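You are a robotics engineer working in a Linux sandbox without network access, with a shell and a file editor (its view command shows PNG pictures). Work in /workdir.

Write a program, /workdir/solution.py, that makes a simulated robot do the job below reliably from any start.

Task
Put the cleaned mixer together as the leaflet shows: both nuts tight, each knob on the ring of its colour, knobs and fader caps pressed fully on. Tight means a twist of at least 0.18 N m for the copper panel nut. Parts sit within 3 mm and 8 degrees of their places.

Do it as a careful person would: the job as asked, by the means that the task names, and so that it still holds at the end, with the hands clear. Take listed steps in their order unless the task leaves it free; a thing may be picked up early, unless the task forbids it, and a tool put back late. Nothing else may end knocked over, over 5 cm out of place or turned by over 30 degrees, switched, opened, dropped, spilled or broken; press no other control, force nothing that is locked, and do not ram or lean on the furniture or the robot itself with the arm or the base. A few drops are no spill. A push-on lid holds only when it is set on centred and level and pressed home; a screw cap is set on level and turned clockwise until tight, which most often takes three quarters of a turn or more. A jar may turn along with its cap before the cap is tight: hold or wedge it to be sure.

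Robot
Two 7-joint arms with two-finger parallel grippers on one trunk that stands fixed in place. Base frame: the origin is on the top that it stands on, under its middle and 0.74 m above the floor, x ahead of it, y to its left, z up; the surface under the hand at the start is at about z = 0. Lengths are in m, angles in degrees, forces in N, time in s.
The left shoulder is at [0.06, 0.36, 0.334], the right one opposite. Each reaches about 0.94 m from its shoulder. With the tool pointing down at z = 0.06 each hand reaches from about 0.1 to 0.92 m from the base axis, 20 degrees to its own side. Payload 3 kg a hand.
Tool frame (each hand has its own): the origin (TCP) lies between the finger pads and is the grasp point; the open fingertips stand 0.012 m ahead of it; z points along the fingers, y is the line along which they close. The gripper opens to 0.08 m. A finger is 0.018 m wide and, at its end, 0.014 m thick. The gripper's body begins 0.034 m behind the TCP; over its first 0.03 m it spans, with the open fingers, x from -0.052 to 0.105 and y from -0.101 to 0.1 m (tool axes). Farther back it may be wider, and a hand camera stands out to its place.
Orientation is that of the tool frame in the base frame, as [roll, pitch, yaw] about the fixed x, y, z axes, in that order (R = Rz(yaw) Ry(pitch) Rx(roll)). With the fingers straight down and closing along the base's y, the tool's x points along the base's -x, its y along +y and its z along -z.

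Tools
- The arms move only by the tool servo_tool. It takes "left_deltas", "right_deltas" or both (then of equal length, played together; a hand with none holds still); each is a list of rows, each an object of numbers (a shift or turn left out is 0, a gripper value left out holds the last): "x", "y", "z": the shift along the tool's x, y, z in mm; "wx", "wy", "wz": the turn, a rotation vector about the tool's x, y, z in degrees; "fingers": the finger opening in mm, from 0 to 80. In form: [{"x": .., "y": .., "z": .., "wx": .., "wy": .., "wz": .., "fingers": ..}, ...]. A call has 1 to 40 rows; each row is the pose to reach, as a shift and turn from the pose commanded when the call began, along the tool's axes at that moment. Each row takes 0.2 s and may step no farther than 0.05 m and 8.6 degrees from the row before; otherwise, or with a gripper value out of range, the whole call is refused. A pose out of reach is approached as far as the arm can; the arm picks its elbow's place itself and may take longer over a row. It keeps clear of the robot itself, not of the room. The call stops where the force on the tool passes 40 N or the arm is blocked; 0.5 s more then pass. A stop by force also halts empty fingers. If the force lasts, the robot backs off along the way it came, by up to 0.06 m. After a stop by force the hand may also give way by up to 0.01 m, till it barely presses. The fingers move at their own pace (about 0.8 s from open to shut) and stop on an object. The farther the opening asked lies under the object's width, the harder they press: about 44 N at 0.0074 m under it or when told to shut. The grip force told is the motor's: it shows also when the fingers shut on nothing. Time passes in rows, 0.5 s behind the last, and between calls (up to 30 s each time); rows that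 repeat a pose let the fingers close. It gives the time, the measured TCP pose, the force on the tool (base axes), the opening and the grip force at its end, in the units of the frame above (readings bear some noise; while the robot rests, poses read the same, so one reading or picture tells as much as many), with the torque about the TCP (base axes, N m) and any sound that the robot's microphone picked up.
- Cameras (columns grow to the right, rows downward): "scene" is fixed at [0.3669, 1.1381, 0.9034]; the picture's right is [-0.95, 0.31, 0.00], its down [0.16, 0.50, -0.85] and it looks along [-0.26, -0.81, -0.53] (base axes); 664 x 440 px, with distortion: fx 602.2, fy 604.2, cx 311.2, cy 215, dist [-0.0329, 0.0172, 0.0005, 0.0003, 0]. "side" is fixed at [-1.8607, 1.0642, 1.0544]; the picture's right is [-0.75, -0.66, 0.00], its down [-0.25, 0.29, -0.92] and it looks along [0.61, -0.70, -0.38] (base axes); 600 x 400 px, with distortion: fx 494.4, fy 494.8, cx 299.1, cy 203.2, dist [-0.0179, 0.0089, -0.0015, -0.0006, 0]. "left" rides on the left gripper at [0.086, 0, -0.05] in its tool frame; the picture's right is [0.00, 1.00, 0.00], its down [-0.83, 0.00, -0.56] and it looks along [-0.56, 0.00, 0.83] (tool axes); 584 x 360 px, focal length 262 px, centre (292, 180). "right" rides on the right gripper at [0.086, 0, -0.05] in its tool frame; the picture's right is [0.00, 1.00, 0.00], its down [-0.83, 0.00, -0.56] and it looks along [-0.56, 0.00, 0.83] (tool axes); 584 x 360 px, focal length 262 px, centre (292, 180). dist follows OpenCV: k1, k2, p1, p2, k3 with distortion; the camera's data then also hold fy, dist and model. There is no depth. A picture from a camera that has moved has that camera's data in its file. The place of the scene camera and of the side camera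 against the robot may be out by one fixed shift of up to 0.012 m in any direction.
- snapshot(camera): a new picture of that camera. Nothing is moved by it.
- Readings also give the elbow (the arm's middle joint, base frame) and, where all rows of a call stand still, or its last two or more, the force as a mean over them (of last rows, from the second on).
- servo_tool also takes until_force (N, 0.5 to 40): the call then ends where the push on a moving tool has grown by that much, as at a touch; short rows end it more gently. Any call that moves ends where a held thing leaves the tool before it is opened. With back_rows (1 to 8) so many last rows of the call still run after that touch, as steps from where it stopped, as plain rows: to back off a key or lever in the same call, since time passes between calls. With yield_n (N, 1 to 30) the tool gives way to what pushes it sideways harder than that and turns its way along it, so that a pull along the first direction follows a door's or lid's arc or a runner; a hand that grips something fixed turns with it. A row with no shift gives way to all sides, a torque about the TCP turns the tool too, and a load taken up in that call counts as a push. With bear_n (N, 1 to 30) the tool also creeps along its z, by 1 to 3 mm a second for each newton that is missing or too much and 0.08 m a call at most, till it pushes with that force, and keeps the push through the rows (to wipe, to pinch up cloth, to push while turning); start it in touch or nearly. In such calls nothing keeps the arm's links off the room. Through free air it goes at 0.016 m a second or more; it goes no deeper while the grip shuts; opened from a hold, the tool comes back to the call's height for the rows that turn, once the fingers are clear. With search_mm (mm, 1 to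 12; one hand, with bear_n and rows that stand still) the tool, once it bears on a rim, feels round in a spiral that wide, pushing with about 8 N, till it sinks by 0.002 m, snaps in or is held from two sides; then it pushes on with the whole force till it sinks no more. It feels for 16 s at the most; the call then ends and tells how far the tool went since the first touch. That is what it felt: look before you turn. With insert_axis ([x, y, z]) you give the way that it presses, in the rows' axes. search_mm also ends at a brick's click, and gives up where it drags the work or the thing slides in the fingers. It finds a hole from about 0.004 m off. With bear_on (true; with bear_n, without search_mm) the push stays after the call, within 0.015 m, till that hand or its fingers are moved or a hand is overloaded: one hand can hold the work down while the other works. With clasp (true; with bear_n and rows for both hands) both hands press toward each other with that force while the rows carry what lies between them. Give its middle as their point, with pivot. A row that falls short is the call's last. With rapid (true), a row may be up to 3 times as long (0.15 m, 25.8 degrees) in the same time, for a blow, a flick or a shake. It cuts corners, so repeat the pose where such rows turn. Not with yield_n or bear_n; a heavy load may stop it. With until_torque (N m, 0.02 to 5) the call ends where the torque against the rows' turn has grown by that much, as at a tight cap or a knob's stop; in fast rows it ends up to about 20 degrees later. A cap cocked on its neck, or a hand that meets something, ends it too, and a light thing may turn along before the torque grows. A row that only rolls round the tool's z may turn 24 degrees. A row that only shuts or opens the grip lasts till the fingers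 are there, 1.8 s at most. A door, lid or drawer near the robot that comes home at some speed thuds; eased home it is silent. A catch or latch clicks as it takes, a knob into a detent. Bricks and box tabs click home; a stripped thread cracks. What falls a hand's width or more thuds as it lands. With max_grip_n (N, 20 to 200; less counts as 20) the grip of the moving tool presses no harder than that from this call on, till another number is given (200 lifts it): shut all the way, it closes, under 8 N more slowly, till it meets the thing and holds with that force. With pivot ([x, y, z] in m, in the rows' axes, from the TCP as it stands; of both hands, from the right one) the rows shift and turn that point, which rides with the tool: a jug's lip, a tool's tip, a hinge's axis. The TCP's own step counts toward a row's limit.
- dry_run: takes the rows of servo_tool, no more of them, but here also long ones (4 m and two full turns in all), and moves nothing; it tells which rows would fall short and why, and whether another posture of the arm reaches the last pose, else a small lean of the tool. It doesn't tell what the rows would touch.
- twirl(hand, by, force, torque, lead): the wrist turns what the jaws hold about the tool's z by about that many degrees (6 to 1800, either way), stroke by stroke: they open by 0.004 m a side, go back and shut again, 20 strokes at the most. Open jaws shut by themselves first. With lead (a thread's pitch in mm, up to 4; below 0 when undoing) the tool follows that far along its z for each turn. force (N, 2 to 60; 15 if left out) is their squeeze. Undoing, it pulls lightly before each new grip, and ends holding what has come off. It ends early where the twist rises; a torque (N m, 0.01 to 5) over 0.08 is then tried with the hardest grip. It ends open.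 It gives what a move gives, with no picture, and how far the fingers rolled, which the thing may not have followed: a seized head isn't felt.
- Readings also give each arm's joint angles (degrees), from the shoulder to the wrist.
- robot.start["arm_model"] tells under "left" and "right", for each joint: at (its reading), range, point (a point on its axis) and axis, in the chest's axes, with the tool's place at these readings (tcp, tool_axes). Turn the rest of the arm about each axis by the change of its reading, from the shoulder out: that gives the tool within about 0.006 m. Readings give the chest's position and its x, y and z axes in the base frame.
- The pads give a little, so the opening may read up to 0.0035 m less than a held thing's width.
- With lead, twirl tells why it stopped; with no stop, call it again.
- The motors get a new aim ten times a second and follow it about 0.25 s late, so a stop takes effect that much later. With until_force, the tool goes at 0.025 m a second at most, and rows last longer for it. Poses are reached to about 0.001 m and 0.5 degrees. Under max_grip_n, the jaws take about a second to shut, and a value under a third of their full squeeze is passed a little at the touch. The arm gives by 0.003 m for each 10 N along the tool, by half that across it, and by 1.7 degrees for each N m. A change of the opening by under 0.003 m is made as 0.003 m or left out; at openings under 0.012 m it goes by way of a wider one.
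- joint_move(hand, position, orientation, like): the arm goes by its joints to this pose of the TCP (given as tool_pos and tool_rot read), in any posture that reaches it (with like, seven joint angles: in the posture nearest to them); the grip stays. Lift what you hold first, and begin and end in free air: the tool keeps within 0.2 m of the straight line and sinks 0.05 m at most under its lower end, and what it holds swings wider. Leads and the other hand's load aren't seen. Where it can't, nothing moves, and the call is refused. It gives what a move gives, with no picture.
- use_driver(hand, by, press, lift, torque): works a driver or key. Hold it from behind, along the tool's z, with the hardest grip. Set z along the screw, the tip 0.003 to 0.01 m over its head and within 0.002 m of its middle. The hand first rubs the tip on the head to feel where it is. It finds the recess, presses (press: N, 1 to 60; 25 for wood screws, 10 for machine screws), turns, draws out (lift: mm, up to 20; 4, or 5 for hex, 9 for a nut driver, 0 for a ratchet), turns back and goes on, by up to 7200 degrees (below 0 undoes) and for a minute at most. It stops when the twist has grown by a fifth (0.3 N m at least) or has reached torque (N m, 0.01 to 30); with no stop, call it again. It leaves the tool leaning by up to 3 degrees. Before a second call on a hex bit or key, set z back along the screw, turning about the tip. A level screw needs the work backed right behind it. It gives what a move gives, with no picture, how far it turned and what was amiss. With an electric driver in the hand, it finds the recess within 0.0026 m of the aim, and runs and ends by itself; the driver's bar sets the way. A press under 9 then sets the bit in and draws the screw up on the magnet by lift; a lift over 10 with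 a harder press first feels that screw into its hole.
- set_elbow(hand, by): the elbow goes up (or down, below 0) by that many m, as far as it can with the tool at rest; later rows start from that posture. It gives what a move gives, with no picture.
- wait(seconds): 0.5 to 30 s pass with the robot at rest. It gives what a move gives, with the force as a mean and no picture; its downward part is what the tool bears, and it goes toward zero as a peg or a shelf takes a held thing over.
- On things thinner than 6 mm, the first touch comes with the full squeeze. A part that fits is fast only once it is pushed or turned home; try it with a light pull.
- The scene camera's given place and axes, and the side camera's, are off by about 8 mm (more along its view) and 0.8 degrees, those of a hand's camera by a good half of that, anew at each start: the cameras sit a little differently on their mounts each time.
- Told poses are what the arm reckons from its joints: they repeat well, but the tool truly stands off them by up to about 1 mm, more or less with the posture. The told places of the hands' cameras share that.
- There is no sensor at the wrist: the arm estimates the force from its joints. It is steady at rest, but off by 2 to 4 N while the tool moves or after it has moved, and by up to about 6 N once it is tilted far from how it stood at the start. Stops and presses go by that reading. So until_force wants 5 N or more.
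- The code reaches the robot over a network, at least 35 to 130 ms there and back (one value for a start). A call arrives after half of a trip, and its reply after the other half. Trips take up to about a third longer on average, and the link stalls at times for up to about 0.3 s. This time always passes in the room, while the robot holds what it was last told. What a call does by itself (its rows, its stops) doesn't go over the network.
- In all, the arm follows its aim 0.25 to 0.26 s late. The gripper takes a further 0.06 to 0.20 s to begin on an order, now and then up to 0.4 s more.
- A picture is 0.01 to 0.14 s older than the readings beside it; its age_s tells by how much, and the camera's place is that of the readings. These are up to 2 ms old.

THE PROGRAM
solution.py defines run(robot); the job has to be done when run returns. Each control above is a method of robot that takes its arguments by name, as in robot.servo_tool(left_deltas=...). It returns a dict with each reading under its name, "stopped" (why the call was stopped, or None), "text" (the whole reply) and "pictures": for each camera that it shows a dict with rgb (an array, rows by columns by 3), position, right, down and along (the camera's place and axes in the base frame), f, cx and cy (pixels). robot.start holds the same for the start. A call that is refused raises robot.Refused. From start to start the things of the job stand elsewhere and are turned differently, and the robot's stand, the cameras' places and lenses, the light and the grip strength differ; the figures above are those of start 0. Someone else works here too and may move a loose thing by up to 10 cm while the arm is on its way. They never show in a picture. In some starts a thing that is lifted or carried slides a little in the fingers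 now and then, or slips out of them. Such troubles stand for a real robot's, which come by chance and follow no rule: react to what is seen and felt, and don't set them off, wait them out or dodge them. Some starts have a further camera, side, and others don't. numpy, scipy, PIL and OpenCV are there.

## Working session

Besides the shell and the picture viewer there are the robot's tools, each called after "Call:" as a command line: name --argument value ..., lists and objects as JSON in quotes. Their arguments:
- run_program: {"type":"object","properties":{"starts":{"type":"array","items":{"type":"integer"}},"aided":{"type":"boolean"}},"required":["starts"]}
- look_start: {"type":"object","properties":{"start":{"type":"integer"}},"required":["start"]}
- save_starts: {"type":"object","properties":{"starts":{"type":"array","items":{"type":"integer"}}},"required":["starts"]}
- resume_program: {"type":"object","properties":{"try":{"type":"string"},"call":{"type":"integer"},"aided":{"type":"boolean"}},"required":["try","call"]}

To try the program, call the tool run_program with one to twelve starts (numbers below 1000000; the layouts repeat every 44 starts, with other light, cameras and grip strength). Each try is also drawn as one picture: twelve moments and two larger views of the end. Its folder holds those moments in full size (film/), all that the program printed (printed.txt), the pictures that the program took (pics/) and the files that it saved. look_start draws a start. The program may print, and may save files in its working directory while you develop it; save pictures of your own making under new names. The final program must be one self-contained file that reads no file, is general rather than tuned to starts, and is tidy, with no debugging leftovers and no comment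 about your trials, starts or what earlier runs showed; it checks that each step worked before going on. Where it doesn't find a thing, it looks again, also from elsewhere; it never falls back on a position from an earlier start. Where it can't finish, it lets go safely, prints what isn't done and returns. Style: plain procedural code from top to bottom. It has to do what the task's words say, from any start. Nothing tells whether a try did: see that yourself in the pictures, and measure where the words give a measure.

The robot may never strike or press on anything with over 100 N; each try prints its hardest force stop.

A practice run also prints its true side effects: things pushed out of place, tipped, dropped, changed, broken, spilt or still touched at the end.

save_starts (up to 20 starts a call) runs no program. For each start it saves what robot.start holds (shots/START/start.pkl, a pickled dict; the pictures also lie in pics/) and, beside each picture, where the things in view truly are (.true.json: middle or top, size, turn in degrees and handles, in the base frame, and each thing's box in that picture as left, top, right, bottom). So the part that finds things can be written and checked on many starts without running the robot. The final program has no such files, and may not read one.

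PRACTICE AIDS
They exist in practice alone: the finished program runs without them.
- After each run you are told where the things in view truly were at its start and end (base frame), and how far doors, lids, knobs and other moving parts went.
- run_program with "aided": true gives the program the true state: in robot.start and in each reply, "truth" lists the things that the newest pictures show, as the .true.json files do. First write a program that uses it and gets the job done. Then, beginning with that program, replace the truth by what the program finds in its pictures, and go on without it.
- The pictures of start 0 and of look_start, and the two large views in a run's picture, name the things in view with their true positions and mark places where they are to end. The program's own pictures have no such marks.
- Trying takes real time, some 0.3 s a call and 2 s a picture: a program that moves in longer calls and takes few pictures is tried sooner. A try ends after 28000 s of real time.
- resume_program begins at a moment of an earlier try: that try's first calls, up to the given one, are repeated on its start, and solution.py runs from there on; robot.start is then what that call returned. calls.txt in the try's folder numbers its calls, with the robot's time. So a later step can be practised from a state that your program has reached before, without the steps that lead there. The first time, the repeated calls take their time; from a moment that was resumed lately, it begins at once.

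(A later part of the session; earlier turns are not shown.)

```bash
cd /workdir && cat src/70_find.py src/80_handle.py
```

```text
# ------------------------------------------------------------------ finding things

SURE = 0.33         # the agreement from which a small part counts as seen
MEASURED = {}       # per hand and name: the pose of the case or the seated panel as that hand sees it


def hand_for(xyz):
    return 'left' if xyz[1] > 0 else 'right'


def view_of(robot, hand, target, distance, yaw=0, pitch=25):
    travel(robot, hand, viewpoint(target, distance, yaw, pitch), fingers=0.08)
    return look(robot, hand)


def find_layout(robot):
    """Finds the case, the leaflet and the panel roughly; gives the views, or None."""
    move(robot, {hand: pose((-0.08, 0, 0.03)) @ tool(hand) for hand in HANDS})
    views = []
    for left, right, pitch in ((0.14, -0.32, 20), (0.33, -0.1, 26), (0.05, -0.45, 14)):
        move(robot, {hand: viewpoint((0.44, y, 0), 0.37, 0, pitch) for hand, y in zip(HANDS, (left, right))}, fingers=0.08)
        views += [look(robot, hand) for hand in HANDS]
        rough, score = max((match(view, CASE, BOARD_Z + RAIL_Z)[0] for view in views), key=lambda r: r[1])
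        panel = next((T for T in (panel_in(view, PANEL_Z) for view in views) if T is not None), None)
        note('layout', show(rough), score, panel is not None and show(panel))
        if score > 0.55 and panel is not None:
            case = case_near(views, rough)[0]
            SCENE.update(case=case, leaflet=leaflet_in(views, case), rest=panel, panel={'kind': 'panel', 'pose': panel})
            note('case', show(case), 'leaflet', show(SCENE['leaflet']))
            return views
    return None


def find_panel(robot, hand):
    """Looks for the panel round where it was last."""
    centre = SCENE['panel']['pose'][:3, 3]
    for distance, yaw, pitch in ((0.28, 0, 28), (0.36, -25, 20), (0.36, 25, 30)):
        view = view_of(robot, hand, centre, distance, yaw, pitch)
        for z in (centre[2], PANEL_Z, BOARD_Z + RIM_Z + 0.01):
            T = panel_in(view, z)
            if T is not None:
                SCENE['panel']['pose'] = T
                return True
    return False


def calibrate(robot, hand):
    """Finds how the hand's camera sits, by viewing the panel from four sides."""
    for attempt in range(4):
        panel = SCENE['panel']['pose']
        facing = bearing(hand, panel[:3, 3]) + 8 * attempt
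        views = [view_of(robot, hand, panel[:3, 3], 0.21, facing + SIDE[hand] * yaw, pitch)
                 for yaw, pitch in ((0, 15), (-60, 5), (-120, 25), (55, 10))]
        result = mount_from(views, panel)
        if result:
            MOUNT[hand], SCENE['panel']['pose'] = result
            return True
        find_panel(robot, hand)
    return False


def measure(robot, hand, name):
    """The pose of the case or of the seated panel, as exactly as this hand can tell."""
    rough = SCENE['case'] if name == 'case' else SCENE['panel']['pose']
    for height in (0.12, 0.15, 0.1):
        if (hand, name) in MEASURED:
            break
        views = []
        for y in (-0.04, 0.04):
            travel(robot, hand, rough @ downward((0, y, height), 0, 8), fingers=0.08)
            views.append(look(robot, hand))
        T, share = case_near(views, rough) if name == 'case' else fit(views, PANEL, rough, (20, 20, 10, 0.5, 0.5, 10))
        note('measured', name, hand, show(T), round(share, 2))
        if share > (0.85 if name == 'case' else 0.4):
            MEASURED[hand, name] = T
    return MEASURED.get((hand, name))


def add_cards(view, levels=(BOARD_Z,)):
    """Brings the list of loose cards up to date with what the view shows."""
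    for card in list(SCENE['cards']):
        if visible(view, apply(card['pose'], CARD['edges'][:, :3])).mean() > 0.9 and card_near(view, card['pose']) is None:
            drop_from(SCENE['cards'], card)
    for z in levels:
        for rough, score in match(view, CARD, z + PCB, 5):
            T = card_near(view, rough) if score > 0.35 else None
            if T is not None and all(gap(T, card['pose'])[0] > 0.015 for card in SCENE['cards'] + SCENE['fitted']):
                SCENE['cards'].append({'kind': 'card', 'pose': T})
    note('cards', [show(c['pose']) for c in SCENE['cards']])


def drop_from(things, thing):
    things[:] = [other for other in things if other is not thing]


def find_cards(robot, near, count=1):
    """Looks for loose cards, first near the place given and then all over the board."""
    board = apply(SCENE['case'], [(0, y, 0) for y in (-0.3, -0.05, -0.5, 0.25)])
    for target, yaw, pitch in [(near, 0, 28)] + [(p, yaw, pitch) for yaw, pitch in ((0, 30), (25, 15)) for p in board]:
        add_cards(view_of(robot, hand_for(target), (*target[:2], BOARD_Z), 0.3, yaw, pitch), (BOARD_Z, BOARD_Z + RIM_Z - 0.01))
        if len(SCENE['cards']) >= count:
            return True
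    return False


def support(part, views):
    """How well the views that show its place bear the part out, the nearer ones counting more."""
    votes = [(agreement(view, part), norm(eye(view)[:3, 3] - part['pose'][:3, 3]) ** -2) for view in views]
    votes = [vote for vote in votes if vote[0] is not None]
    return np.average([v for v, _ in votes], weights=[w for _, w in votes]) if votes else None


def add_parts(views, z=0.015):
    """Brings the list of small loose parts up to date with what the views show."""
    for part in list(SCENE['loose']):
        if support(part, views) is not None and support(part, views) < 0.1:
            drop_from(SCENE['loose'], part)
    heights, options = relief(without=SCENE['loose']), []
    sighted = [(score, kind, place, view) for view in views for kind in SKIN for score, place in spots(view, kind, z)]
    for _, kind, place, view in sorted(sighted, key=lambda spot: -spot[0]):
        level = ground(heights, place) + 0.009
        place = on_level(view, project(view, place), level)
        taken = [p for p in SCENE['loose'] + SCENE['fitted'] if p['kind'] != 'card'] + [p for p in options if p['kind'] == kind]
        if abs(level - z) > 0.016 or min(norm(from_shoulder(hand, place)) for hand in HANDS) < 0.1 \
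                or any(norm((p['pose'][:3, 3] - place)[:2]) < 0.014 for p in taken):
            continue
        part = {'kind': kind, 'pose': pose(place), 'views': views}
        if (support(part, views) or 0) > -0.25:
            fit_part(part, views, heights)
            part['sure'] = support(part, views) or 0
            options.append(part)
    for part in sorted(options, key=lambda p: -p['sure']):
        if part['sure'] > SURE and all(gap(part['pose'], p['pose'])[0] > 0.014 for p in SCENE['loose']):
            SCENE['loose'].append(part)
            note('  found', part['kind'], show(part['pose']), round(part['sure'], 2))
        elif part['sure'] > 0.2: note('  rejected', part['kind'], show(part['pose']), round(part['sure'], 2))


def loose(kind):
    return [thing for thing in SCENE['cards'] + SCENE['loose'] if thing['kind'] == kind]


def survey(robot, yaw=0, pitch=30, x=0.24):
    """Looks over the strip in front of the mixer."""
    views = []
    for hand, ys in (('left', (0.3, 0.08)), ('right', (-0.14, -0.36))):
        views += [view_of(robot, hand, (x, y, 0), 0.3, SIDE[hand] * yaw, pitch) for y in ys]
    add_parts(views)


def look_round(robot, place):
    """Looks for small parts round a place, on the mixer too."""
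    hand, target = hand_for(place), (np.clip(place[0], 0.22, 0.46), place[1], 0.02)
    views = [view_of(robot, hand, target, 0.27, yaw, pitch) for yaw, pitch in ((-15, 32), (15, 18))]
    add_parts(views)
    add_parts(views, SCENE['panel']['pose'][2, 3] + 0.009)


def find_part(robot, kind, near):
    """Searches for a small part of the kind, further and further afield."""
    beside = apply(SCENE['case'], [(0, y, 0) for y in (0, -0.25, 0.25, -0.48)])
    for search, arguments in [(look_round, [near]), (survey, [20, 24, 0.22])] + [(look_round, [p]) for p in beside]:
        search(robot, *arguments)
        if loose(kind):
            return True
    return False


def inspect(robot, hand, thing):
    """Has a close look at a thing and corrects its pose; tells whether it is there."""
    view = look(robot, hand)
    if thing['kind'] == 'panel':
        T, share = fit([view], PANEL, thing['pose'], FREE)
        T = T if share > 0.85 else None
    elif thing['kind'] == 'card':
        T = card_near(view, thing['pose'])
    else:
        thing['views'] = [view] + (thing['views'] if (agreement(view, thing) or 0) > 0.2 else [])
        fit_part(thing, thing['views'], relief(without=SCENE['loose']))
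        thing['sure'] = agreement(view, thing) or 0
        T = thing['pose'] if thing['sure'] > SURE else None
    note('inspect', thing['kind'], T is not None and show(T), round(thing.get('sure', 0), 2), check(thing['kind'], T if T is not None else thing['pose']))
    if T is not None:
        thing['pose'] = T
    return T is not None


# ------------------------------------------------------------------ taking hold and letting go

PITCHES = np.array([0, 15, -15, 25, -24, 34, -28, 41, 47, 52])
PITCHED = np.array([downward((0, 0, 0), 0, pitch)[:3, :3] for pitch in PITCHES])
SEAT_Z = {'card': PCB, 'panel': RIM_Z - RAIL_Z + PLATE, 'nut': 7 * MM, 'blue': 11 * MM, 'white': 11 * MM, 'cap': 10 * MM}
SYMMETRY = {'card': 360, 'panel': 360, 'nut': 5, 'blue': 5, 'white': 5, 'cap': 180}
STROKE = 90     # degrees that a nut is turned at a time


def seat_on(base, kind, place):
    return base @ pose((place[0] * MM, place[1] * MM, SEAT_Z[kind]))


def tool_at_seat(hand, kind, held, seat):
    options = [seat @ pose(rot=turn('z', angle)) @ inv(held) for angle in range(0, 360, SYMMETRY[kind])]
    wanted = yaw_of(seat) + (STROKE / 2 if kind == 'nut' else 0)
    return min(options, key=lambda T: abs(wrap(lean_and_roll(T)[1] - wanted)) + 0.1 * abs(wrist_at(hand, T) + 45))


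def set_down_costs(kind, held):
    """For each pitch of the tool: how far from upright the held part would come to rest, as a cost."""
    turns = PITCHED @ held[:3, :3]
    leaning, quarters = lean(kind, turns), np.round(np.arccos(np.clip(turns[:, 2, 2], -1, 1)) / (np.pi / 2))
    return np.where(leaning < 25, 100 * quarters + 2 * leaning + 0.2 * np.abs(PITCHES), 1000)


def large_grasps(thing):
    """A card is held by its middle pot and the panel by a handle, over its centre of mass."""
    if thing['kind'] == 'card':
        holds = [(abs(pitch) * 2 + yaw / 20, 14, downward((WHITE_X * MM, 0, (15 + abs(pitch) / 8) * MM), yaw, pitch))
                 for yaw in (0, 180) for pitch in (0, 14, -14)]
    else:
        holds = [(yaw / 4 - y / 10, 9, downward((0, y * MM, 24 * MM), yaw)) for yaw in (0, 180) for y in (92.5, -92.5)]
    return [{'cost': cost, 'tool': thing['pose'] @ hold, 'held': inv(hold), 'width': width * MM, 'opening': 0.03,
             'lift': 0.5 * MM, 'straight': True} for cost, width, hold in holds]


def small_grasps(part):
    """Straight from above, the part can be put on at once; held in any other way, it is first stood up elsewhere."""
    kind, P, grasps = part['kind'], part['pose'], []
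    axis = P[:3, np.argmin(np.abs(P[2, :3])) if kind == 'cap' else 2]
    first = np.degrees(np.arctan2(axis[1], axis[0])) if abs(axis[2]) < 0.95 else 0
    for yaw in first + np.arange(0, 360, 15):
        across = turn('z', yaw)[:, 1]
        gripped = squared(kind, P, across)
        skew = gap(P, gripped)[1]
        span, width = (np.ptp(SKIN[kind][:, :3] @ (across @ T[:3, :3])) for T in (P, gripped))
        for pitch in PITCHES if skew < 35 else ():
            middle = downward(P[:3, 3], yaw, pitch) @ pose((0, 0, -7.5 * MM))
            later = set_down_costs(kind, inv(middle) @ gripped)[(PITCHES > -28) & (PITCHES < 52)].min()
            for shift, play in ((0, 11), (0, 6), (4, 9), (-4, 9)):
                T = middle @ pose((shift * MM, 0, 0))
                straight = tilt_of(P) < 5 and skew < 5 and pitch == 0 and shift == 0
                cost = 4 * (11 - play) + (0.5 * width / MM if straight else 100 + later + 0.3 * abs(pitch) + 1.5 * skew + 3 * abs(shift))
                grasps.append({'cost': cost, 'tool': T, 'held': inv(T) @ gripped, 'width': width - MM, 'opening': span + play * MM,
                               'lift': P[2, 3] - 1.5 * MM - apply(T, FINGER)[:, 2].min(), 'straight': straight})
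    return grasps


def effort(hand, T):
    """The cost of taking that hand to T."""
    busy = gap(tool(hand), park_pose(hand))[0] > 0.08
    return 50 * strain(hand, T) + (0 if busy else 8) + 0.08 * abs(wrist_at(hand, T) - wrist_at(hand, tool(hand))) + \
        0.1 * gap(tool(hand), T)[1] * (norm((tool(hand) - T)[:2, 3]) < 0.04)


def first_feasible(robot, options, thing, seat=None):
    """The cheapest option that has room and that the arm can follow. An option may be lifted a little for room."""
    heights, failed = relief(2 * MM, [thing]), thing.setdefault('failed', [])
    ranked = [(option['cost'] + effort(hand, option['tool']), hand, option) for option in options if option['cost'] < 1000 for hand in option.get('hands', HANDS)]
    tries = 0
    for _, hand, option in sorted(ranked, key=lambda r: r[0]):
        points = hull(option['opening'])
        lift = max(0, 2 * MM - clearance(hand, option['tool'], points, heights))
        stops = [raised(option['tool'], lift)]
        if lift > option['lift'] or any(h == hand and np.less(gap(T, stops[0]), (0.015, 8)).all() for h, T in failed):
            continue
        if seat is not None and option['straight']:
            stops.append(tool_at_seat(hand, thing['kind'], option['held'], seat))
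            if clearance(hand, stops[1], points, heights) < 0 and thing['kind'] in ('card', 'panel'):
                continue
        if max(strain(hand, T) for T in stops) >= 1:
            continue
        if can_follow(robot, hand, stops):
            return dict(option, hand=hand, tool=stops[0], held=inv(stops[0]) @ option['tool'] @ option['held'])
        failed.append((hand, stops[0]))
        tries += 1
        if tries > 30:
            break
    return None


def pick_up(robot, thing, seat):
    """Takes hold of the thing. Gives the grasp, or else why not: 'blocked', 'gone' or 'missed'."""
    looked = None
    for _ in range(6):
        grasp = first_feasible(robot, (small_grasps if thing['kind'] in SKIN else large_grasps)(thing), thing, seat)
        if grasp is None:
            note('no grasp for', thing['kind'], show(thing['pose']))
            return 'blocked'
        hand, T = grasp['hand'], grasp['tool']
        note('grasp', thing['kind'], hand, describe(T), 'straight' if grasp['straight'] else 'move', 'cost %d' % grasp['cost'], 'open %.0f' % (grasp['opening'] / MM))
        if looked != hand or norm((tool(hand) - T)[:2, 3]) > 0.03 or gap(tool(hand), T)[1] > 32:
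            if travel(robot, hand, raised(T, 0.06), fingers=0.06):
                thing['failed'].append((hand, T))
                rise(robot, hand, 0.03)
            elif inspect(robot, hand, thing):
                looked = hand
            else:
                return 'gone'
            continue
        move(robot, {hand: raised(T, tool(hand)[2, 3] - T[2, 3])}, 0.02, grasp['opening'])
        if lower(robot, hand, T, 0.005) < 3 * MM and norm((tool(hand) - T)[:2, 3]) < 3 * MM:
            actual = inv(tool(hand)) @ T @ grasp['held']
            actual[1, 3] = grasp['held'][1, 3]
            grip(robot, hand, 0)
            note('gripped %.1f for %.1f' % (opening(hand) / MM, grasp['width'] / MM), NOW[hand + '_gripper_force'], 'off', (tool(hand) - T)[:3, 3] / MM)
            if abs(opening(hand) - grasp['width']) < (2.5 if grasp['straight'] else 8) * MM:
                return dict(grasp, held=actual)
            grip(robot, hand, grasp['opening'])
        else:
            thing['failed'].append((hand, T))
        rise(robot, hand, 0.06)
        looked = None
    return 'missed'


def carry(robot, grasp, thing, goal):
    """Takes the held thing to above the tool's goal; tells whether it got there."""
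    for _ in range(2):
        stop = travel(robot, grasp['hand'], goal, thing, grasp['held'])
        if not stop or not still_held(robot, grasp):
            break
        rise(robot, grasp['hand'], 0.02)
    return not stop and still_held(robot, grasp)


def still_held(robot, grasp):
    if abs(opening(grasp['hand']) - grasp['width']) > 2.5 * MM:
        NOW.update(robot.wait(seconds=0.5))
    return holding(grasp['hand'])


def let_go(robot, grasp, play=9 * MM):
    hand = grasp['hand']
    grip(robot, hand, opening(hand) + play, max_grip_n=200)
    rise(robot, hand, 0.045)


def free_places(part, room, radius):
    """Places on the board near the part, with that much room round them and that far from the arms' columns."""
    free = cv2.distanceTransform(np.uint8(relief(without=[part]) < BOARD_Z + 3 * MM), cv2.DIST_L2, 3) * MM
    places = apply(SCENE['case'], lattice((-165, 45), (-360, 360), (0, 0), 30))
    column = np.min([norm(from_shoulder(hand, places.T).T) for hand in HANDS], 0)
    costs = 100 * norm(places - part['pose'][:3, 3]) + 1500 * (np.maximum(room - ground(free, places), 0) + np.maximum(radius - column, 0))
    return [(costs[k], places[k]) for k in np.argsort(costs)[:8]]


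def set_down(robot, grasp, part):
    """Puts a small part down where there is room, as near to upright as the hand can turn it."""
    hand, held, kind, options = grasp['hand'], grasp['held'], part['kind'], []
    rise(robot, hand, 0.04)
    for pitch, cost in zip(PITCHES, set_down_costs(kind, held)):
        for place_cost, place in free_places(part, *((0.13, 0.33) if cost > 90 or abs(pitch) > 30 else (0.06, 0.3))) if cost < 1000 else ():
            for yaw in range(-180, 180, 30):
                T = downward((0, 0, 0), yaw, pitch)
                offset = np.r_[(T @ held)[:2, 3], apply(T @ held, BODY[kind][0])[:, 2].min()]
                options.append({'cost': cost + 0.3 * place_cost, 'tool': pose(np.r_[place[:2], BOARD_Z] - offset) @ T, 'held': held,
                                'opening': opening(hand) + 0.014, 'lift': 5 * MM, 'hands': [hand]})
    part['failed'] = []
    for _ in range(3):
        option = holding(hand) and first_feasible(robot, options, part)
        if option:
            note('set down', kind, describe(option['tool']), 'cost %d' % option['cost'])
            if carry(robot, grasp, part, raised(option['tool'], 0.03)):
                lower(robot, hand, option['tool'], 0.003, 0.5 * MM)
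                break
            part['failed'].append((hand, option['tool']))
    else:
        put_under(robot, grasp, part)
    part.update(pose=squared(kind, tool(hand) @ held, UP), views=[], failed=[])
    arrived = holding(hand)
    let_go(robot, grasp, 0.014)
    return arrived


def put_under(robot, grasp, thing):
    """Lowers a held thing straight down till it rests on something."""
    hand = grasp['hand']
    if holding(hand):
        T = tool(hand)
        lower(robot, hand, raised(T, -apply(T, hull(opening(hand), thing['kind'], grasp['held']))[:, 2].min()), 0.003)
```

```bash
cd /workdir && cat src/85_large.py src/90_small.py src/99_run.py dev/dbg.py
```

```text
# ------------------------------------------------------------------ cards and panel

MODEL = {'card': CARD, 'panel': PANEL}


def check_hold(robot, grasp, thing):
    """Measures how a card or the panel hangs in the fingers; tells whether it was seen."""
    hand, model = grasp['hand'], MODEL[thing['kind']]
    view, expected = look(robot, hand), tool(hand) @ grasp['held']
    T, share = fit([view], model, expected, (3, 3, 3, 5, 5, 3), (8, 5, 3, 2))
    if share < 0.8:
        starts = [tool(hand) @ pose((x, 0, z), turn('y', angle)) @ grasp['held']
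                  for x in (-4 * MM, 4 * MM) for z in (0, 5 * MM) for angle in (0, -8, 8, -16, 16)]
        T, share = max([(T, share)] + [fit([view], model, S, (5, 3, 5, 5, 8, 3), (10, 8, 5, 3, 2)) for S in starts], key=lambda r: r[1])
    note('in hand', six_of(inv(expected) @ T) * [1000, 1000, 1000, 57.3, 57.3, 57.3], round(share, 2), check(thing['kind'], T))
    if share > 0.6:
        grasp['held'] = inv(tool(hand)) @ T
    return share > 0.6


def lower_into(robot, grasp, thing, seat):
    """Brings the held card or panel over its seat and lets it down onto it; tells whether it is down."""
    hand, kind = grasp['hand'], thing['kind']
    move(robot, {hand: raised(tool(hand), 0.035)}, 0.008)
    for shift in ((0, 0), (0, 0), (1, 1), (-1, -1), (1, -1), (-1, 1)):
        if not still_held(robot, grasp):
            return False
        check_hold(robot, grasp, thing)
        aim = seat @ pose((*np.multiply(shift, 0.8 * MM), 0))
        if not carry(robot, grasp, thing, raised(aim, 0.025) @ inv(grasp['held'])) or not check_hold(robot, grasp, thing):
            continue
        goal = aim @ inv(grasp['held'])
        if tilt_of(goal @ pose(rot=DOWN)) > 25 or settle(robot, hand, raised(goal, max(0.025, tool(hand)[2, 3] - goal[2, 3]))):
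            return False
        lower(robot, hand, raised(goal, 0.017), 0.004)
        height = lower(robot, hand, goal, MM, 3 * MM)
        note('down to %.1f' % (height / MM))
        if height > 2 * MM and holding(hand):
            feel_for_hole(robot, hand, 6)
        if tool(hand)[2, 3] - goal[2, 3] < 2 * MM and holding(hand):
            return True
        move(robot, {hand: raised(tool(hand), 0.03)}, 0.005)
    return False


def give_back(robot, grasp, thing):
    """Lays a card or the panel down again where it was taken from; if it has slipped, notes where."""
    hand = grasp['hand']
    if holding(hand):
        goal = squared('cap', thing['pose'], UP) @ inv(grasp['held'])
        if thing['pose'][2, 3] < PANEL_Z + 0.003 and carry(robot, grasp, thing, raised(goal, 0.03)):
            lower(robot, hand, goal, 0.002, 3 * MM)
        else:
            put_under(robot, grasp, thing)
    T = tool(hand) @ grasp['held']
    thing['pose'] = raised(T, min(0, ground(relief(without=[thing]), T[:3, 3]) + 0.002 - T[2, 3]))
    let_go(robot, grasp, 0.016)


def is_seated(robot, hand, thing, seat):
    """Looks whether the card or panel lies in its seat, and notes its pose."""
    view = view_of(robot, hand, seat[:3, 3], 0.17 if thing['kind'] == 'card' else 0.21, 0, 20)
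    T, share = fit([view], MODEL[thing['kind']], seat, (10, 10, 5, 5, 5, 5))
    thing['pose'] = T if share > 0.6 else seat
    worst = norm(apply(T, MODEL[thing['kind']]['edges'][:, :3]) - apply(seat, MODEL[thing['kind']]['edges'][:, :3])).max()
    note('seated?', thing['kind'], show(T), 'seat', show(seat), round(share, 2), 'worst %.1f' % (worst / MM), check(thing['kind'], T))
    return share > 0.6 and worst < 3.5 * MM


def fit_card(robot, y):
    near = apply(SCENE['case'], (0, -0.3, 0))
    for _ in range(8):
        if not SCENE['cards'] and not find_cards(robot, near):
            return False
        card = min(SCENE['cards'], key=lambda c: c.get('trouble', 0) + gap(c['pose'], SCENE['case'])[0])
        grasp = pick_up(robot, card, seat_on(SCENE['case'], 'card', (0, y)))
        if isinstance(grasp, dict):
            seat = seat_on(MEASURED[grasp['hand'], 'case'], 'card', (0, y))
            if lower_into(robot, grasp, card, seat):
                let_go(robot, grasp, 0.016)
                if is_seated(robot, grasp['hand'], card, seat):
                    drop_from(SCENE['cards'], card)
                    SCENE['fitted'].append(dict(card, pose=seat))
                    return True
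            else:
                give_back(robot, grasp, card)
        near = card['pose'][:3, 3]
        card.update(trouble=card.get('trouble', 0) + (grasp == 'blocked'), failed=[])
        if grasp != 'blocked':
            drop_from(SCENE['cards'], card)
            find_cards(robot, near, len(SCENE['cards']) + 1)
    return False


def fit_panel(robot):
    panel = SCENE['panel']
    for _ in range(6):
        grasp = pick_up(robot, panel, seat_on(SCENE['case'], 'panel', (0, 0)))
        if isinstance(grasp, dict):
            seat = seat_on(MEASURED[grasp['hand'], 'case'], 'panel', (0, 0))
            if lower_into(robot, grasp, panel, seat):
                let_go(robot, grasp, 0.02)
                if is_seated(robot, grasp['hand'], panel, seat):
                    return True
            else:
                give_back(robot, grasp, panel)
        panel['failed'] = []
        if not find_panel(robot, hand_for(panel['pose'][:3, 3] + (0, 0.1, 0))):
            return False
    return False


# ------------------------------------------------------------------ nuts, knobs and caps

TIGHT = 0.2         # N m
NUT_GRIP = 32       # N; at this squeeze the fingers slip round a nut before they overtighten it


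def check_small_hold(robot, grasp, part):
    """Measures how a small part sits in the fingers."""
    hand, kind, held = grasp['hand'], part['kind'], grasp['held']
    view, T = look(robot, hand), tool(hand)
    patch = evidence(view, kind, (T @ held)[:3, 3])
    if patch is None:
        return

    def score(places, turns):
        moved = norm(places - held[:3, 3]) / MM + 0.3 * np.degrees(norm(Rotation.from_matrix(turns @ held[:3, :3].T).as_rotvec()))
        return cover(patch, SKIN[kind], apply(T, places), T[:3, :3] @ turns)[0] - 0.008 * moved

    before = score(held[None, :3, 3], held[None, :3, :3])[0]
    after, best = improve(score, held, (2, 0.1, 2, 0.5, 8, 0.5), 12, 48)
    LOG[-1].update(held=held, kind=kind)
    note('in hand', kind, (best - held)[:3, 3] / MM, 'turn %.0f' % gap(held, best)[1], '%.2f -> %.2f' % (before, after), check(kind, T @ held))


def bring_on(robot, grasp, part, seat):
    """Lowers the held part onto its stud, shaft or lever; gives the tool's pose for the part home, or None."""
    hand, kind = grasp['hand'], part['kind']
    rests = (7 if kind == 'nut' else 5) * MM
    for shift in ((0, 0), (1, 0), (-1, 0)):
        goal = tool_at_seat(hand, kind, grasp['held'], seat)
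        if not carry(robot, grasp, part, raised(goal, 0.03)):
            return None
        check_small_hold(robot, grasp, part)
        goal = tool_at_seat(hand, kind, grasp['held'], seat @ pose((*np.multiply(shift, 2 * MM), 0)))
        settle(robot, hand, raised(goal, tool(hand)[2, 3] - goal[2, 3]))
        lower(robot, hand, raised(goal, 0.016), 0.004)
        height = lower(robot, hand, goal, MM, 4 * MM)
        note('rests at %.1f' % (height / MM))
        if holding(hand) and (height > rests or kind == 'nut'):
            feel_for_hole(robot, hand, 6)
            note('after search %.1f' % ((tool(hand)[2, 3] - goal[2, 3]) / MM), (tool(hand) - goal)[:2, 3] / MM)
        if not holding(hand):
            return None
        if tool(hand)[2, 3] - goal[2, 3] < rests:
            return goal
        move(robot, {hand: raised(goal, 0.03)}, 0.005)
    return None


def press_home(robot, grasp, part, seat):
    """Puts a knob or cap on and presses till it snaps."""
    hand, sounds = grasp['hand'], len(HEARD)
    goal = bring_on(robot, grasp, part, seat)
    if goal is None:
        return False
    for force in (20, 28, 30):
        servo(robot, {hand: [{}] * 5}, bear_n=force)
        if any('snap' in sound for sound in HEARD[sounds:]):
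            break
    note('pressed to %.1f' % ((tool(hand)[2, 3] - goal[2, 3]) / MM), HEARD[sounds:])
    let_go(robot, grasp)
    if not any('snap' in sound for sound in HEARD[sounds:]):
        top = raised(seat, SIZE[part['kind']][2] / 2) @ downward((0, 0, 0.012), 0)
        move(robot, {hand: raised(top, 0.02)}, 0.02, 0)
        grip(robot, hand, 0)
        lower(robot, hand, top, 0.002, 3 * MM)
        move(robot, {hand: raised(top, -0.013)}, MM, until_force=30)
        note('fingertip press', HEARD[sounds:])
        rise(robot, hand, 0.04)
    return True


def twist(robot, hand, degrees, rows, **options):
    """Turns the tool clockwise, following the thread; tells whether the torque stopped it."""
    steps = np.linspace(0, degrees, rows + 1)[1:].tolist()
    reply = servo(robot, {hand: [{'wz': angle, 'z': angle / 360} for angle in steps]}, **options)
    return 'torque' in (reply['stopped'] or '')


def regrip(robot, hand, T):
    """Opens, turns back and takes the nut again at T, arriving clockwise so that the wrist's friction is settled."""
    grip(robot, hand, 0.031)
    back = wrap(lean_and_roll(T)[1] + 4 - lean_and_roll(tool(hand))[1])
    turns = np.linspace(back - 4, -4, max(2, int(np.ceil(abs(back) / 22)) + 1))[1:].tolist() + [-4, -2, 0]
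    move(robot, {hand: pose(T[:3, 3], T[:3, :3] @ turn('z', back - 4))}) if gap(tool(hand), T)[0] > 1.5 * MM else None
    servo(robot, {hand: rows_for(hand, [T @ pose(rot=turn('z', angle)) for angle in turns])})
    grip(robot, hand, 0, max_grip_n=NUT_GRIP)


def screw_on(robot, grasp, nut, seat):
    """Puts a nut on its stud and turns it till it is tight."""
    hand = grasp['hand']
    goal = bring_on(robot, grasp, nut, seat)
    if goal is None:
        return False
    axis = (tool(hand) @ grasp['held'])[:2, 3]
    home = downward((*axis, seat[2, 3] + 7.5 * MM), yaw_of(seat) + STROKE / 2)
    for stroke in range(40):
        start = raised(home, max(0, 5.5 - stroke * STROKE / 360) * MM)
        if stroke:
            regrip(robot, hand, start)
        if abs(opening(hand) - grasp['width']) > 2.5 * MM:
            note('nut lost', opening(hand))
            return False
        if stroke == 6 and not move(robot, {hand: raised(start, 6 * MM)}, MM, until_force=7):
            note('nut not on its thread')
            return False
        if stroke == 6:
            regrip(robot, hand, start)
        if twist(robot, hand, STROKE, 5 if stroke < 18 else 12, **({} if stroke < 18 else {'until_torque': TIGHT})):
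            regrip(robot, hand, start)
            twist(robot, hand, 40, 10)
            regrip(robot, hand, start)
            if twist(robot, hand, 50, 20, until_torque=TIGHT):
                note('tight after', stroke, 'strokes')
                let_go(robot, grasp)
                return True
    note('nut never got tight')
    let_go(robot, grasp)
    return False


def clear_round(robot, part):
    """Takes away the nearest neighbour of a part that the hand cannot get at."""
    for other in sorted(SCENE['loose'], key=lambda p: gap(p['pose'], part['pose'])[0])[1:4]:
        grasp = gap(other['pose'], part['pose'])[0] < 0.11 and pick_up(robot, other, None)
        if isinstance(grasp, dict):
            set_down(robot, grasp, other)
            return


def ease(part):
    column = min(norm(from_shoulder(hand, part['pose'][:3, 3])) for hand in HANDS)
    return part.get('trouble', 0) + 3 * (part['sure'] < 0.45) + tilt_of(part['pose']) / 360 - column


def fit_small(robot, kind, place):
    near = SCENE['case'][:3, 3] - (0.17, 0, 0)
    for _ in range(12):
        if not loose(kind) and not find_part(robot, kind, near):
            return False
        part = min(loose(kind), key=ease)
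        TAG[0] = kind
        grasp = pick_up(robot, part, seat_on(SCENE['panel']['pose'], kind, place))
        near = part['pose'][:3, 3]
        if isinstance(grasp, dict):
            hand = grasp['hand']
            seat = seat_on(MEASURED[hand, 'panel'], kind, place)
            if grasp['straight'] and (screw_on if kind == 'nut' else press_home)(robot, grasp, part, seat):
                drop_from(SCENE['loose'], part)
                SCENE['fitted'].append({'kind': kind, 'pose': seat, 'place': place})
                return True
            near = tool(hand)[:3, 3]
            if holding(hand) and set_down(robot, grasp, part):
                continue
            near = tool(hand)[:3, 3]
        if grasp in ('blocked', 'missed'):
            part.update(trouble=part.get('trouble', 0) + 1, failed=[])
            if all(other.get('trouble') for other in loose(kind)):
                clear_round(robot, part)
        else:
            note('lost', kind, 'near', near)
            drop_from(SCENE['loose'], part)
            look_round(robot, near)
    return False


# ------------------------------------------------------------------ the job

SMALL_STEPS = [('nut', stud) for stud in STUDS] + \
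              [(kind, (x, y)) for kind, x in (('blue', BLUE_X), ('white', WHITE_X), ('cap', LEVER_X)) for y in CHANNELS]
NAMES = {'nut': 'nut', 'blue': 'blue knob', 'white': 'white knob', 'cap': 'fader cap'}


def prepare(robot):
    """Finds the large things and calibrates both cameras; gives what went wrong, or None."""
    views = find_layout(robot)
    if views is None:
        return 'the case and the panel were not found'
    for hand in HANDS:
        if not calibrate(robot, hand) or measure(robot, hand, 'case') is None:
            return 'the case and the panel could not be measured'
        SCENE['case'] = MEASURED[hand, 'case']
    SCENE['leaflet'] = leaflet_in(views, SCENE['case'])
    for view in views:
        add_cards(view)
    return None


def assemble(robot):
    """Does the leaflet's steps in their order; gives the first that could not be done, or None."""
    trouble = prepare(robot)
    if trouble:
        return trouble
    checkpoint('cards')
    for y in reversed(CHANNELS):
        if not fit_card(robot, y):
            return f'the card of the channel at {y} mm is not in its place'
    checkpoint('panel')
    if not fit_panel(robot):
        return 'the panel is not seated'
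    checkpoint('survey')
    return finish(robot)


def finish(robot):
    if any(measure(robot, hand, 'panel') is None for hand in reversed(HANDS)):
        return 'the seated panel could not be measured'
    if not SCENE['loose']:
        TAG[0] = 'survey'
        survey(robot)
    for k, (kind, place) in enumerate(SMALL_STEPS):
        if any(p.get('place') == place for p in SCENE['fitted']): continue
        checkpoint('step%d' % k)
        if not fit_small(robot, kind, place):
            return f'the {NAMES[kind]} at {place} mm is not on'
    TAG[0] = 'final'
    views = [view_of(robot, 'left', SCENE['panel']['pose'][:3, 3], 0.2, yaw, pitch) for yaw, pitch in ((0, 8), (0, 30))]
    note('final', [(p['kind'], round(support(p, views) or -9, 2)) for p in SCENE['fitted'] if p['kind'] != 'card'])
    return None


def run(robot):
    robot = begin(robot)
    try:
        if NOW['clock'] > 1:
            restore(STATE)
            trouble = resume(robot)
        else:
            trouble = assemble(robot)
        for hand in HANDS:
            park(robot, hand)
        print('not done: ' + trouble if trouble else 'done')
        note('END', trouble)
    except Exception:
        note(traceback.format_exc()); print(traceback.format_exc()[-300:])
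    finally:
        dump()
import pickle, time, base64, zlib, traceback
np.set_printoptions(precision=2, suppress=True, linewidth=200)
LOG = []
OUT = []
DBG = {'calls': 0, 'truth': None}
class Proxy:
    def __init__(self, robot):
        self._r = robot; self.start = robot.start; self.Refused = robot.Refused
    def __getattr__(self, name):
        f = getattr(self._r, name)
        def g(**kw):
            DBG['calls'] += 1
            try:
                r = f(**kw)
            except self.Refused as e:
                note('  REFUSED', name, str(e)[:300]); raise
            if r.get('truth'): DBG['truth'] = r['truth']
            if name not in ('snapshot', 'servo_tool', 'dry_run'):
                NOW.update(r); h = kw.get('hand', 'left')
                note('  ' + name, {k: (np.round(v, 3).tolist() if k in ('position', 'orientation', 'like') else v) for k, v in kw.items() if k not in ('orientation', 'like')}, 'stopped:', r['stopped'], 'pos', np.array(r[h + '_tool_pos']) * 1000, 'F', r[h + '_ft_force'], 'M', r[h + '_moment'], 'w', r[h + '_gripper_width'], 'q', r[h + '_joint angles'], extra_text(r))
            return r
        return g
def begin(robot):
    OUT[:] = [open('notes.txt', 'w')]
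    NOW.update(robot.start)
    MOUNT.update(left=np.eye(4), right=np.eye(4))
    DBG['truth'] = DBG['truth0'] = robot.start.get('truth')
    return Proxy(robot)
TAG = ['']
def note(*a):
    if OUT:
        print('[%6.1f #%d]' % (NOW.get('clock', 0), DBG['calls']), *a, file=OUT[0], flush=True)
    else:
        print(*a)
def extra_text(reply):
    return ' | '.join([l for l in reply['text'].split('\n') if l.split(':')[0] not in KNOWN and 'joints allow' not in l and 'stops so far' not in l and 'mean force' not in l and l != reply['stopped']])[:500]
def trace(rows, options, reply):
    if reply['stopped'] or set(options) - {'until_force', 'max_grip_n'} or DBG.get('verbose'):
        h = list(rows)[0]
        note('  servo', list(rows), len(rows[h]), options, 'stopped:', short(reply['stopped']), 'pos', np.array(reply[h + '_tool_pos']) * 1000, 'F', reply[h + '_ft_force'], 'M', reply[h + '_moment'], 'w', reply[h + '_gripper_width'], reply[h + '_gripper_force'])
    if extra_text(reply): note('   text:', extra_text(reply))
KNOWN = {'head pan, tilt', 'clock', 'chest position', 'chest axes', 'truth'} | {h + k for h in ('left', 'right') for k in ('_tool_pos', '_tool_rot', '_ft_force', '_moment', '_gripper_width', '_gripper_force', '_joint angles', '_elbow')}
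def record(view, pic):
    d = {k: v for k, v in view.items() if k not in ('rgb', 'light')}
    d.update(raw=np.asarray(pic['rgb']), tag=TAG[0], clock=NOW.get('clock'), mount=MOUNT.get(view['hand']), truth=DBG['truth'], q=NOW[view['hand'] + '_joint angles'], call=DBG['calls'])
    view['id'] = d['id'] = len(LOG)
    LOG.append(d)
def dump(**extra):
    pickle.dump(dict(views=LOG, mount=dict(MOUNT), scene=slim(), measured=MEASURED, **extra), open('log.pkl', 'wb'))
def checkpoint(name):
    note('CHECKPOINT', name)
    pickle.dump(dict(mount=dict(MOUNT), scene=slim(), measured=MEASURED, calls=DBG['calls'], now={k: v for k, v in NOW.items() if k not in ('pictures', 'text')}, truth0=DBG['truth0']), open('cp_%s.pkl' % name, 'wb'))
def restore(blob):
    d = pickle.loads(zlib.decompress(base64.b64decode(blob)))
    MOUNT.update(d['mount']); SCENE.update(d['scene']); MEASURED.update(d.get('measured', {})); DBG['calls'] = d['calls']; DBG['truth0'] = d['truth0']
    for k, v in d['now'].items(): NOW.setdefault(k, v)
def show(T):
    return '(%.1f %.1f %.1f | yaw %.1f tilt %.1f)' % (*(T[:3, 3] * 1000), yaw_of(T), tilt_of(T))
def truth_near(name, xyz):
    ts = [t for t in DBG['truth'] or [] if name in t['name']]
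    if not ts: return None
    t = min(ts, key=lambda t: norm(np.array(t['centre']) - xyz))
    return t['centre'], t['yaw'], t['tilt']
def load(run):
    D = pickle.load(open(run + '/log.pkl', 'rb'))
    MOUNT.update(D['mount']); SCENE.update(D.get('scene', {}))
    for v in D['views']:
        v.update(develop(v['raw']))
    return D
def short(s):
    return s and s.split('; the commanded')[0].replace('the force on the tool changed by as much as was asked', 'touch').replace('stopped in ', '')

def slim():
    return {k: [dict(t, views=[]) if 'views' in t else t for t in v] if isinstance(v, list) else v for k, v in SCENE.items()}
def describe(T):
    ln, roll = lean_and_roll(T)
    return '(%.0f %.0f %.1f yaw %.0f pitch %.0f)' % (*(T[:3, 3] * 1000), roll, np.degrees(ln @ turn('z', roll)[:, 1]))
TRUE_NAME = {'nut': 'panel nut', 'blue': 'blue knob', 'white': 'white knob', 'cap': 'fader cap', 'card': 'card', 'panel': 'mixer panel'}
def check(kind, T):
    c = apply(T, {'card': (0, 0, 0.0175), 'panel': (0, 0, 0.0135)}.get(kind, (0, 0, 0)))
    t = truth_near(TRUE_NAME[kind], c)
    return '' if t is None else 'TRUE-est %s tilt %d/%d%s' % (np.round((np.array(t[0]) - c) * 1000, 1), t[2], tilt_of(T), ' dyaw %.0f' % wrap(t[1] + 90 - yaw_of(T), 180) if kind in ('card', 'panel', 'cap') else '')
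def resume(robot):
    if sum(p['kind'] == 'card' for p in SCENE['fitted']) < 3:
        for y in reversed(CHANNELS):
            if not fit_card(robot, y): return 'card'
        checkpoint('panel')
    if gap(SCENE['panel']['pose'], SCENE['case'])[0] > 0.04:
        if not fit_panel(robot): return 'panel'
        checkpoint('survey')
    return finish(robot)
```

```bash
cd /workdir && cat dev/lib.py dev/a17.py | head -80; cat dev/kin.py | head -60; ls runs runs/005* | head -50; nproc
```

```text
import glob
for _f in sorted(glob.glob('/workdir/src/*.py')) + ['/workdir/dev/dbg.py']:
    exec(compile(open(_f).read(), _f, 'exec'))
def save(f, im): cv2.imwrite(f, np.ascontiguousarray(np.clip(im, 0, 255).astype(np.uint8)[..., ::-1]))
def tile(ims, cols):
    H = max(i.shape[0] for i in ims); W = max(i.shape[1] for i in ims)
    M = np.zeros(((len(ims) + cols - 1) // cols * H, cols * W, 3), np.uint8)
    for k, i in enumerate(ims): M[k // cols * H:k // cols * H + i.shape[0], k % cols * W:k % cols * W + i.shape[1]] = np.clip(i, 0, 255)
    return M
def overlay(view, model, T, sc=2, finder=None):
    im = cv2.resize(np.clip(view['rgb'], 0, 255).astype(np.uint8), None, fx=sc, fy=sc, interpolation=cv2.INTER_CUBIC)
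    hits = (finder or find_edges)(view, model, T, 2)
    if len(hits[0]):
        r = misses(view, hits, T)
        for p, ok, e in zip(project(view, apply(T, hits[0])), hits[3], r):
            cv2.circle(im, tuple(np.round((p + 0.5) * sc - 0.5).astype(int).tolist()), 1, (255, 255, 0) if ok and abs(e) < 1 else (255, 0, 255), -1)
    return im
def old_views(run, tag, hand):
    out = []
    for l in pickle.load(open(run + '/log.pkl', 'rb')):
        if l['tag'] == tag and l['h'] == hand:
            pic = l['pic']
            axes = Rotation.from_matrix(np.array([pic['right'], pic['down'], pic['along']]).T).as_matrix()
            out.append({'hand': hand, 'rgb': cv2.GaussianBlur(np.asarray(pic['rgb'], np.float32), (0, 0), 0.6), 'told': pose(pic['position'], axes), 'f': pic['f'], 'centre': np.array([pic['cx'], pic['cy']]) - 0.5, 'tool': pose(l['pos'], turn('xyz', l['rot'])), 'opening': l['w']})
    return out
exec(open('dev/lib.py').read())
import json
def things(s):
    out=[]
    for f in glob.glob(f'shots/{s}/pics/*.true.json'):
        for t in json.load(open(f))['things']:
            if not any(t['name']==o['name'] and t['centre']==o['centre'] for o in out): out.append(t)
    return out
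KIND={'copper panel nut':'nut','blue knob':'blue','white knob':'white','fader cap':'cap'}
if __name__=='__main__':
  for s in range(20):
    T=things(s); P=[t for t in T if t['name'] in KIND]
    L=[t for t in T if 'leaflet' in t['name']][0]; pn=[t for t in T if 'panel'==t['name'][-5:]][0]
    row=[]
    for t in P:
        c=np.array(t['centre']); r=min(norm(from_shoulder(h,c)) for h in HANDS); d=min(norm((c-o['centre'])[:2]) for o in P if o is not t)
        if t['tilt'] or r<0.22 or d<0.04: row.append('%s(%d,%d,%d t%d r%d d%d)'%(KIND[t['name']][0],*(c*1000),t['tilt'],r*1000,d*1000))
    print(s,len(P),'case',np.round(np.array(pn['centre'][:2])+[0.005,-0.26],3),'L',L['centre'][:2],L['yaw'],'cards',[(int(t['centre'][0]*1000),int(t['centre'][1]*1000),int(wrap(t['yaw']+90))) for t in T if 'card' in t['name']]); print('     ',' '.join(row))
exec(open('/workdir/dev/lib.py').read())
START=pickle.load(open('/workdir/shots/0/start.pkl','rb'))
AM={h:{k:np.array(v,float) for k,v in START['arm_model'][h].items()} for h in HANDS}
CH=np.array([0,0,0.334])
def rod(a,t):
    K=np.array([[0,-a[2],a[1]],[a[2],0,-a[0]],[-a[1],a[0],0]])
    return np.eye(3)+np.sin(t)*K+(1-np.cos(t))*K@K
def fk(h,q):
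    m=AM[h]; R=np.eye(3); t=CH.copy(); P=[];A=[]
    for i in range(7):
        p=R@m['point'][i]+t; a=R@unit(m['axis'][i]); P.append(p);A.append(a)
        Q=rod(a,np.radians(q[i]-m['at'][i])); R=Q@R; t=Q@(t-p)+p
    return pose(R@m['tcp']+t,R@Rotation.from_matrix(m['tool_axes'].T).as_matrix()),np.array(P),np.array(A)
def ik(h,T,q,n=40):
    q=np.array(q,float); lo,hi=AM[h]['range'].T
    for _ in range(n):
        X,P,A=fk(h,q)
        e=np.r_[T[:3,3]-X[:3,3],0.3*Rotation.from_matrix(T[:3,:3]@X[:3,:3].T).as_rotvec()]
        if norm(e)<3e-4: return q
        J=np.vstack([np.cross(A,X[:3,3]-P).T,0.3*A.T])
        d=np.degrees(J.T@np.linalg.solve(J@J.T+1e-4*np.eye(6),e))
        q=np.clip(q+d*min(1,25/abs(d).max()),lo,hi)
    return None
def seg(a,b,r,n=5): return [np.r_[a+(b-a)*s,r] for s in np.linspace(0,1,n)]
def spheres(h,q):
    X,P,A=fk(h,q); sh=P[0]; base=sh*[1,1,0]; s=1 if h=='right' else -1
    f=A[4]*s; z=X[:3,2]
    low=seg(base+[-0.08,0,0.02],base+[0,0,0.02],0.075,3)+seg(base+[0,0,0.08],sh,0.062,7)+seg(sh-0.075*A[1],sh+0.075*A[1],0.06,4)+seg(sh,P[2],0.065,7)
    mid=seg(P[3]-0.06*A[3],P[3]+0.06*A[3],0.06,3)+seg(P[4]-0.36*f,P[4]-0.2*f,0.06,4)
    end=seg(P[4]-0.15*f,P[4],0.06,4)+seg(P[4]-0.07*A[5],P[4]+0.07*A[5],0.055,3)+seg(P[6]-0.137*z,P[6]-0.025*z,0.05,4)
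    hand=[np.r_[apply(X,np.array(p[:3])*MM),p[3]*MM] for p in [(0,y,-62,32) for y in (-72,-36,0,36,72)]+[(82,y,-58,26) for y in (-20,20)]+[(50,0,-70,25),(-28,0,-65,26),(0,30,-5,15),(0,-30,-5,15)]]
    return np.array(low),np.array(mid),np.array(end+hand)
def dist(a,b): return (norm(a[:,None,:3]-b[None,:,:3])-a[:,None,3]-b[None,:,3]).min()
def margins(h,q,other):
    low,mid,end=spheres(h,q); lo,hi=AM[h]['range'].T
    return min(dist(low,end),dist(np.vstack([mid,end]),other)), np.minimum(q-lo,hi-q).min(), (np.vstack([mid,end[:11]])[:,2]-np.vstack([mid,end[:11]])[:,3]).min()
runs:
002_start1
003_start0
004_start0
005_start10
005_start15
005_start17
005_start2
005_start6
005_start8
006_start0
006_start1
006_start3
006_start4
007_start0
007_start3
008_start0
008_start16
008_start3
009_start3
010_start0
011_start3
012_start3

runs/005_start10:
calls.txt
film
film.png
log.pkl
pics
printed.txt
solution.py

runs/005_start15:
calls.txt
film
film.png
log.pkl
pics
printed.txt
solution.py

runs/005_start17:
calls.txt
film
film.png
log.pkl
pics
printed.txt
solution.py
2
```

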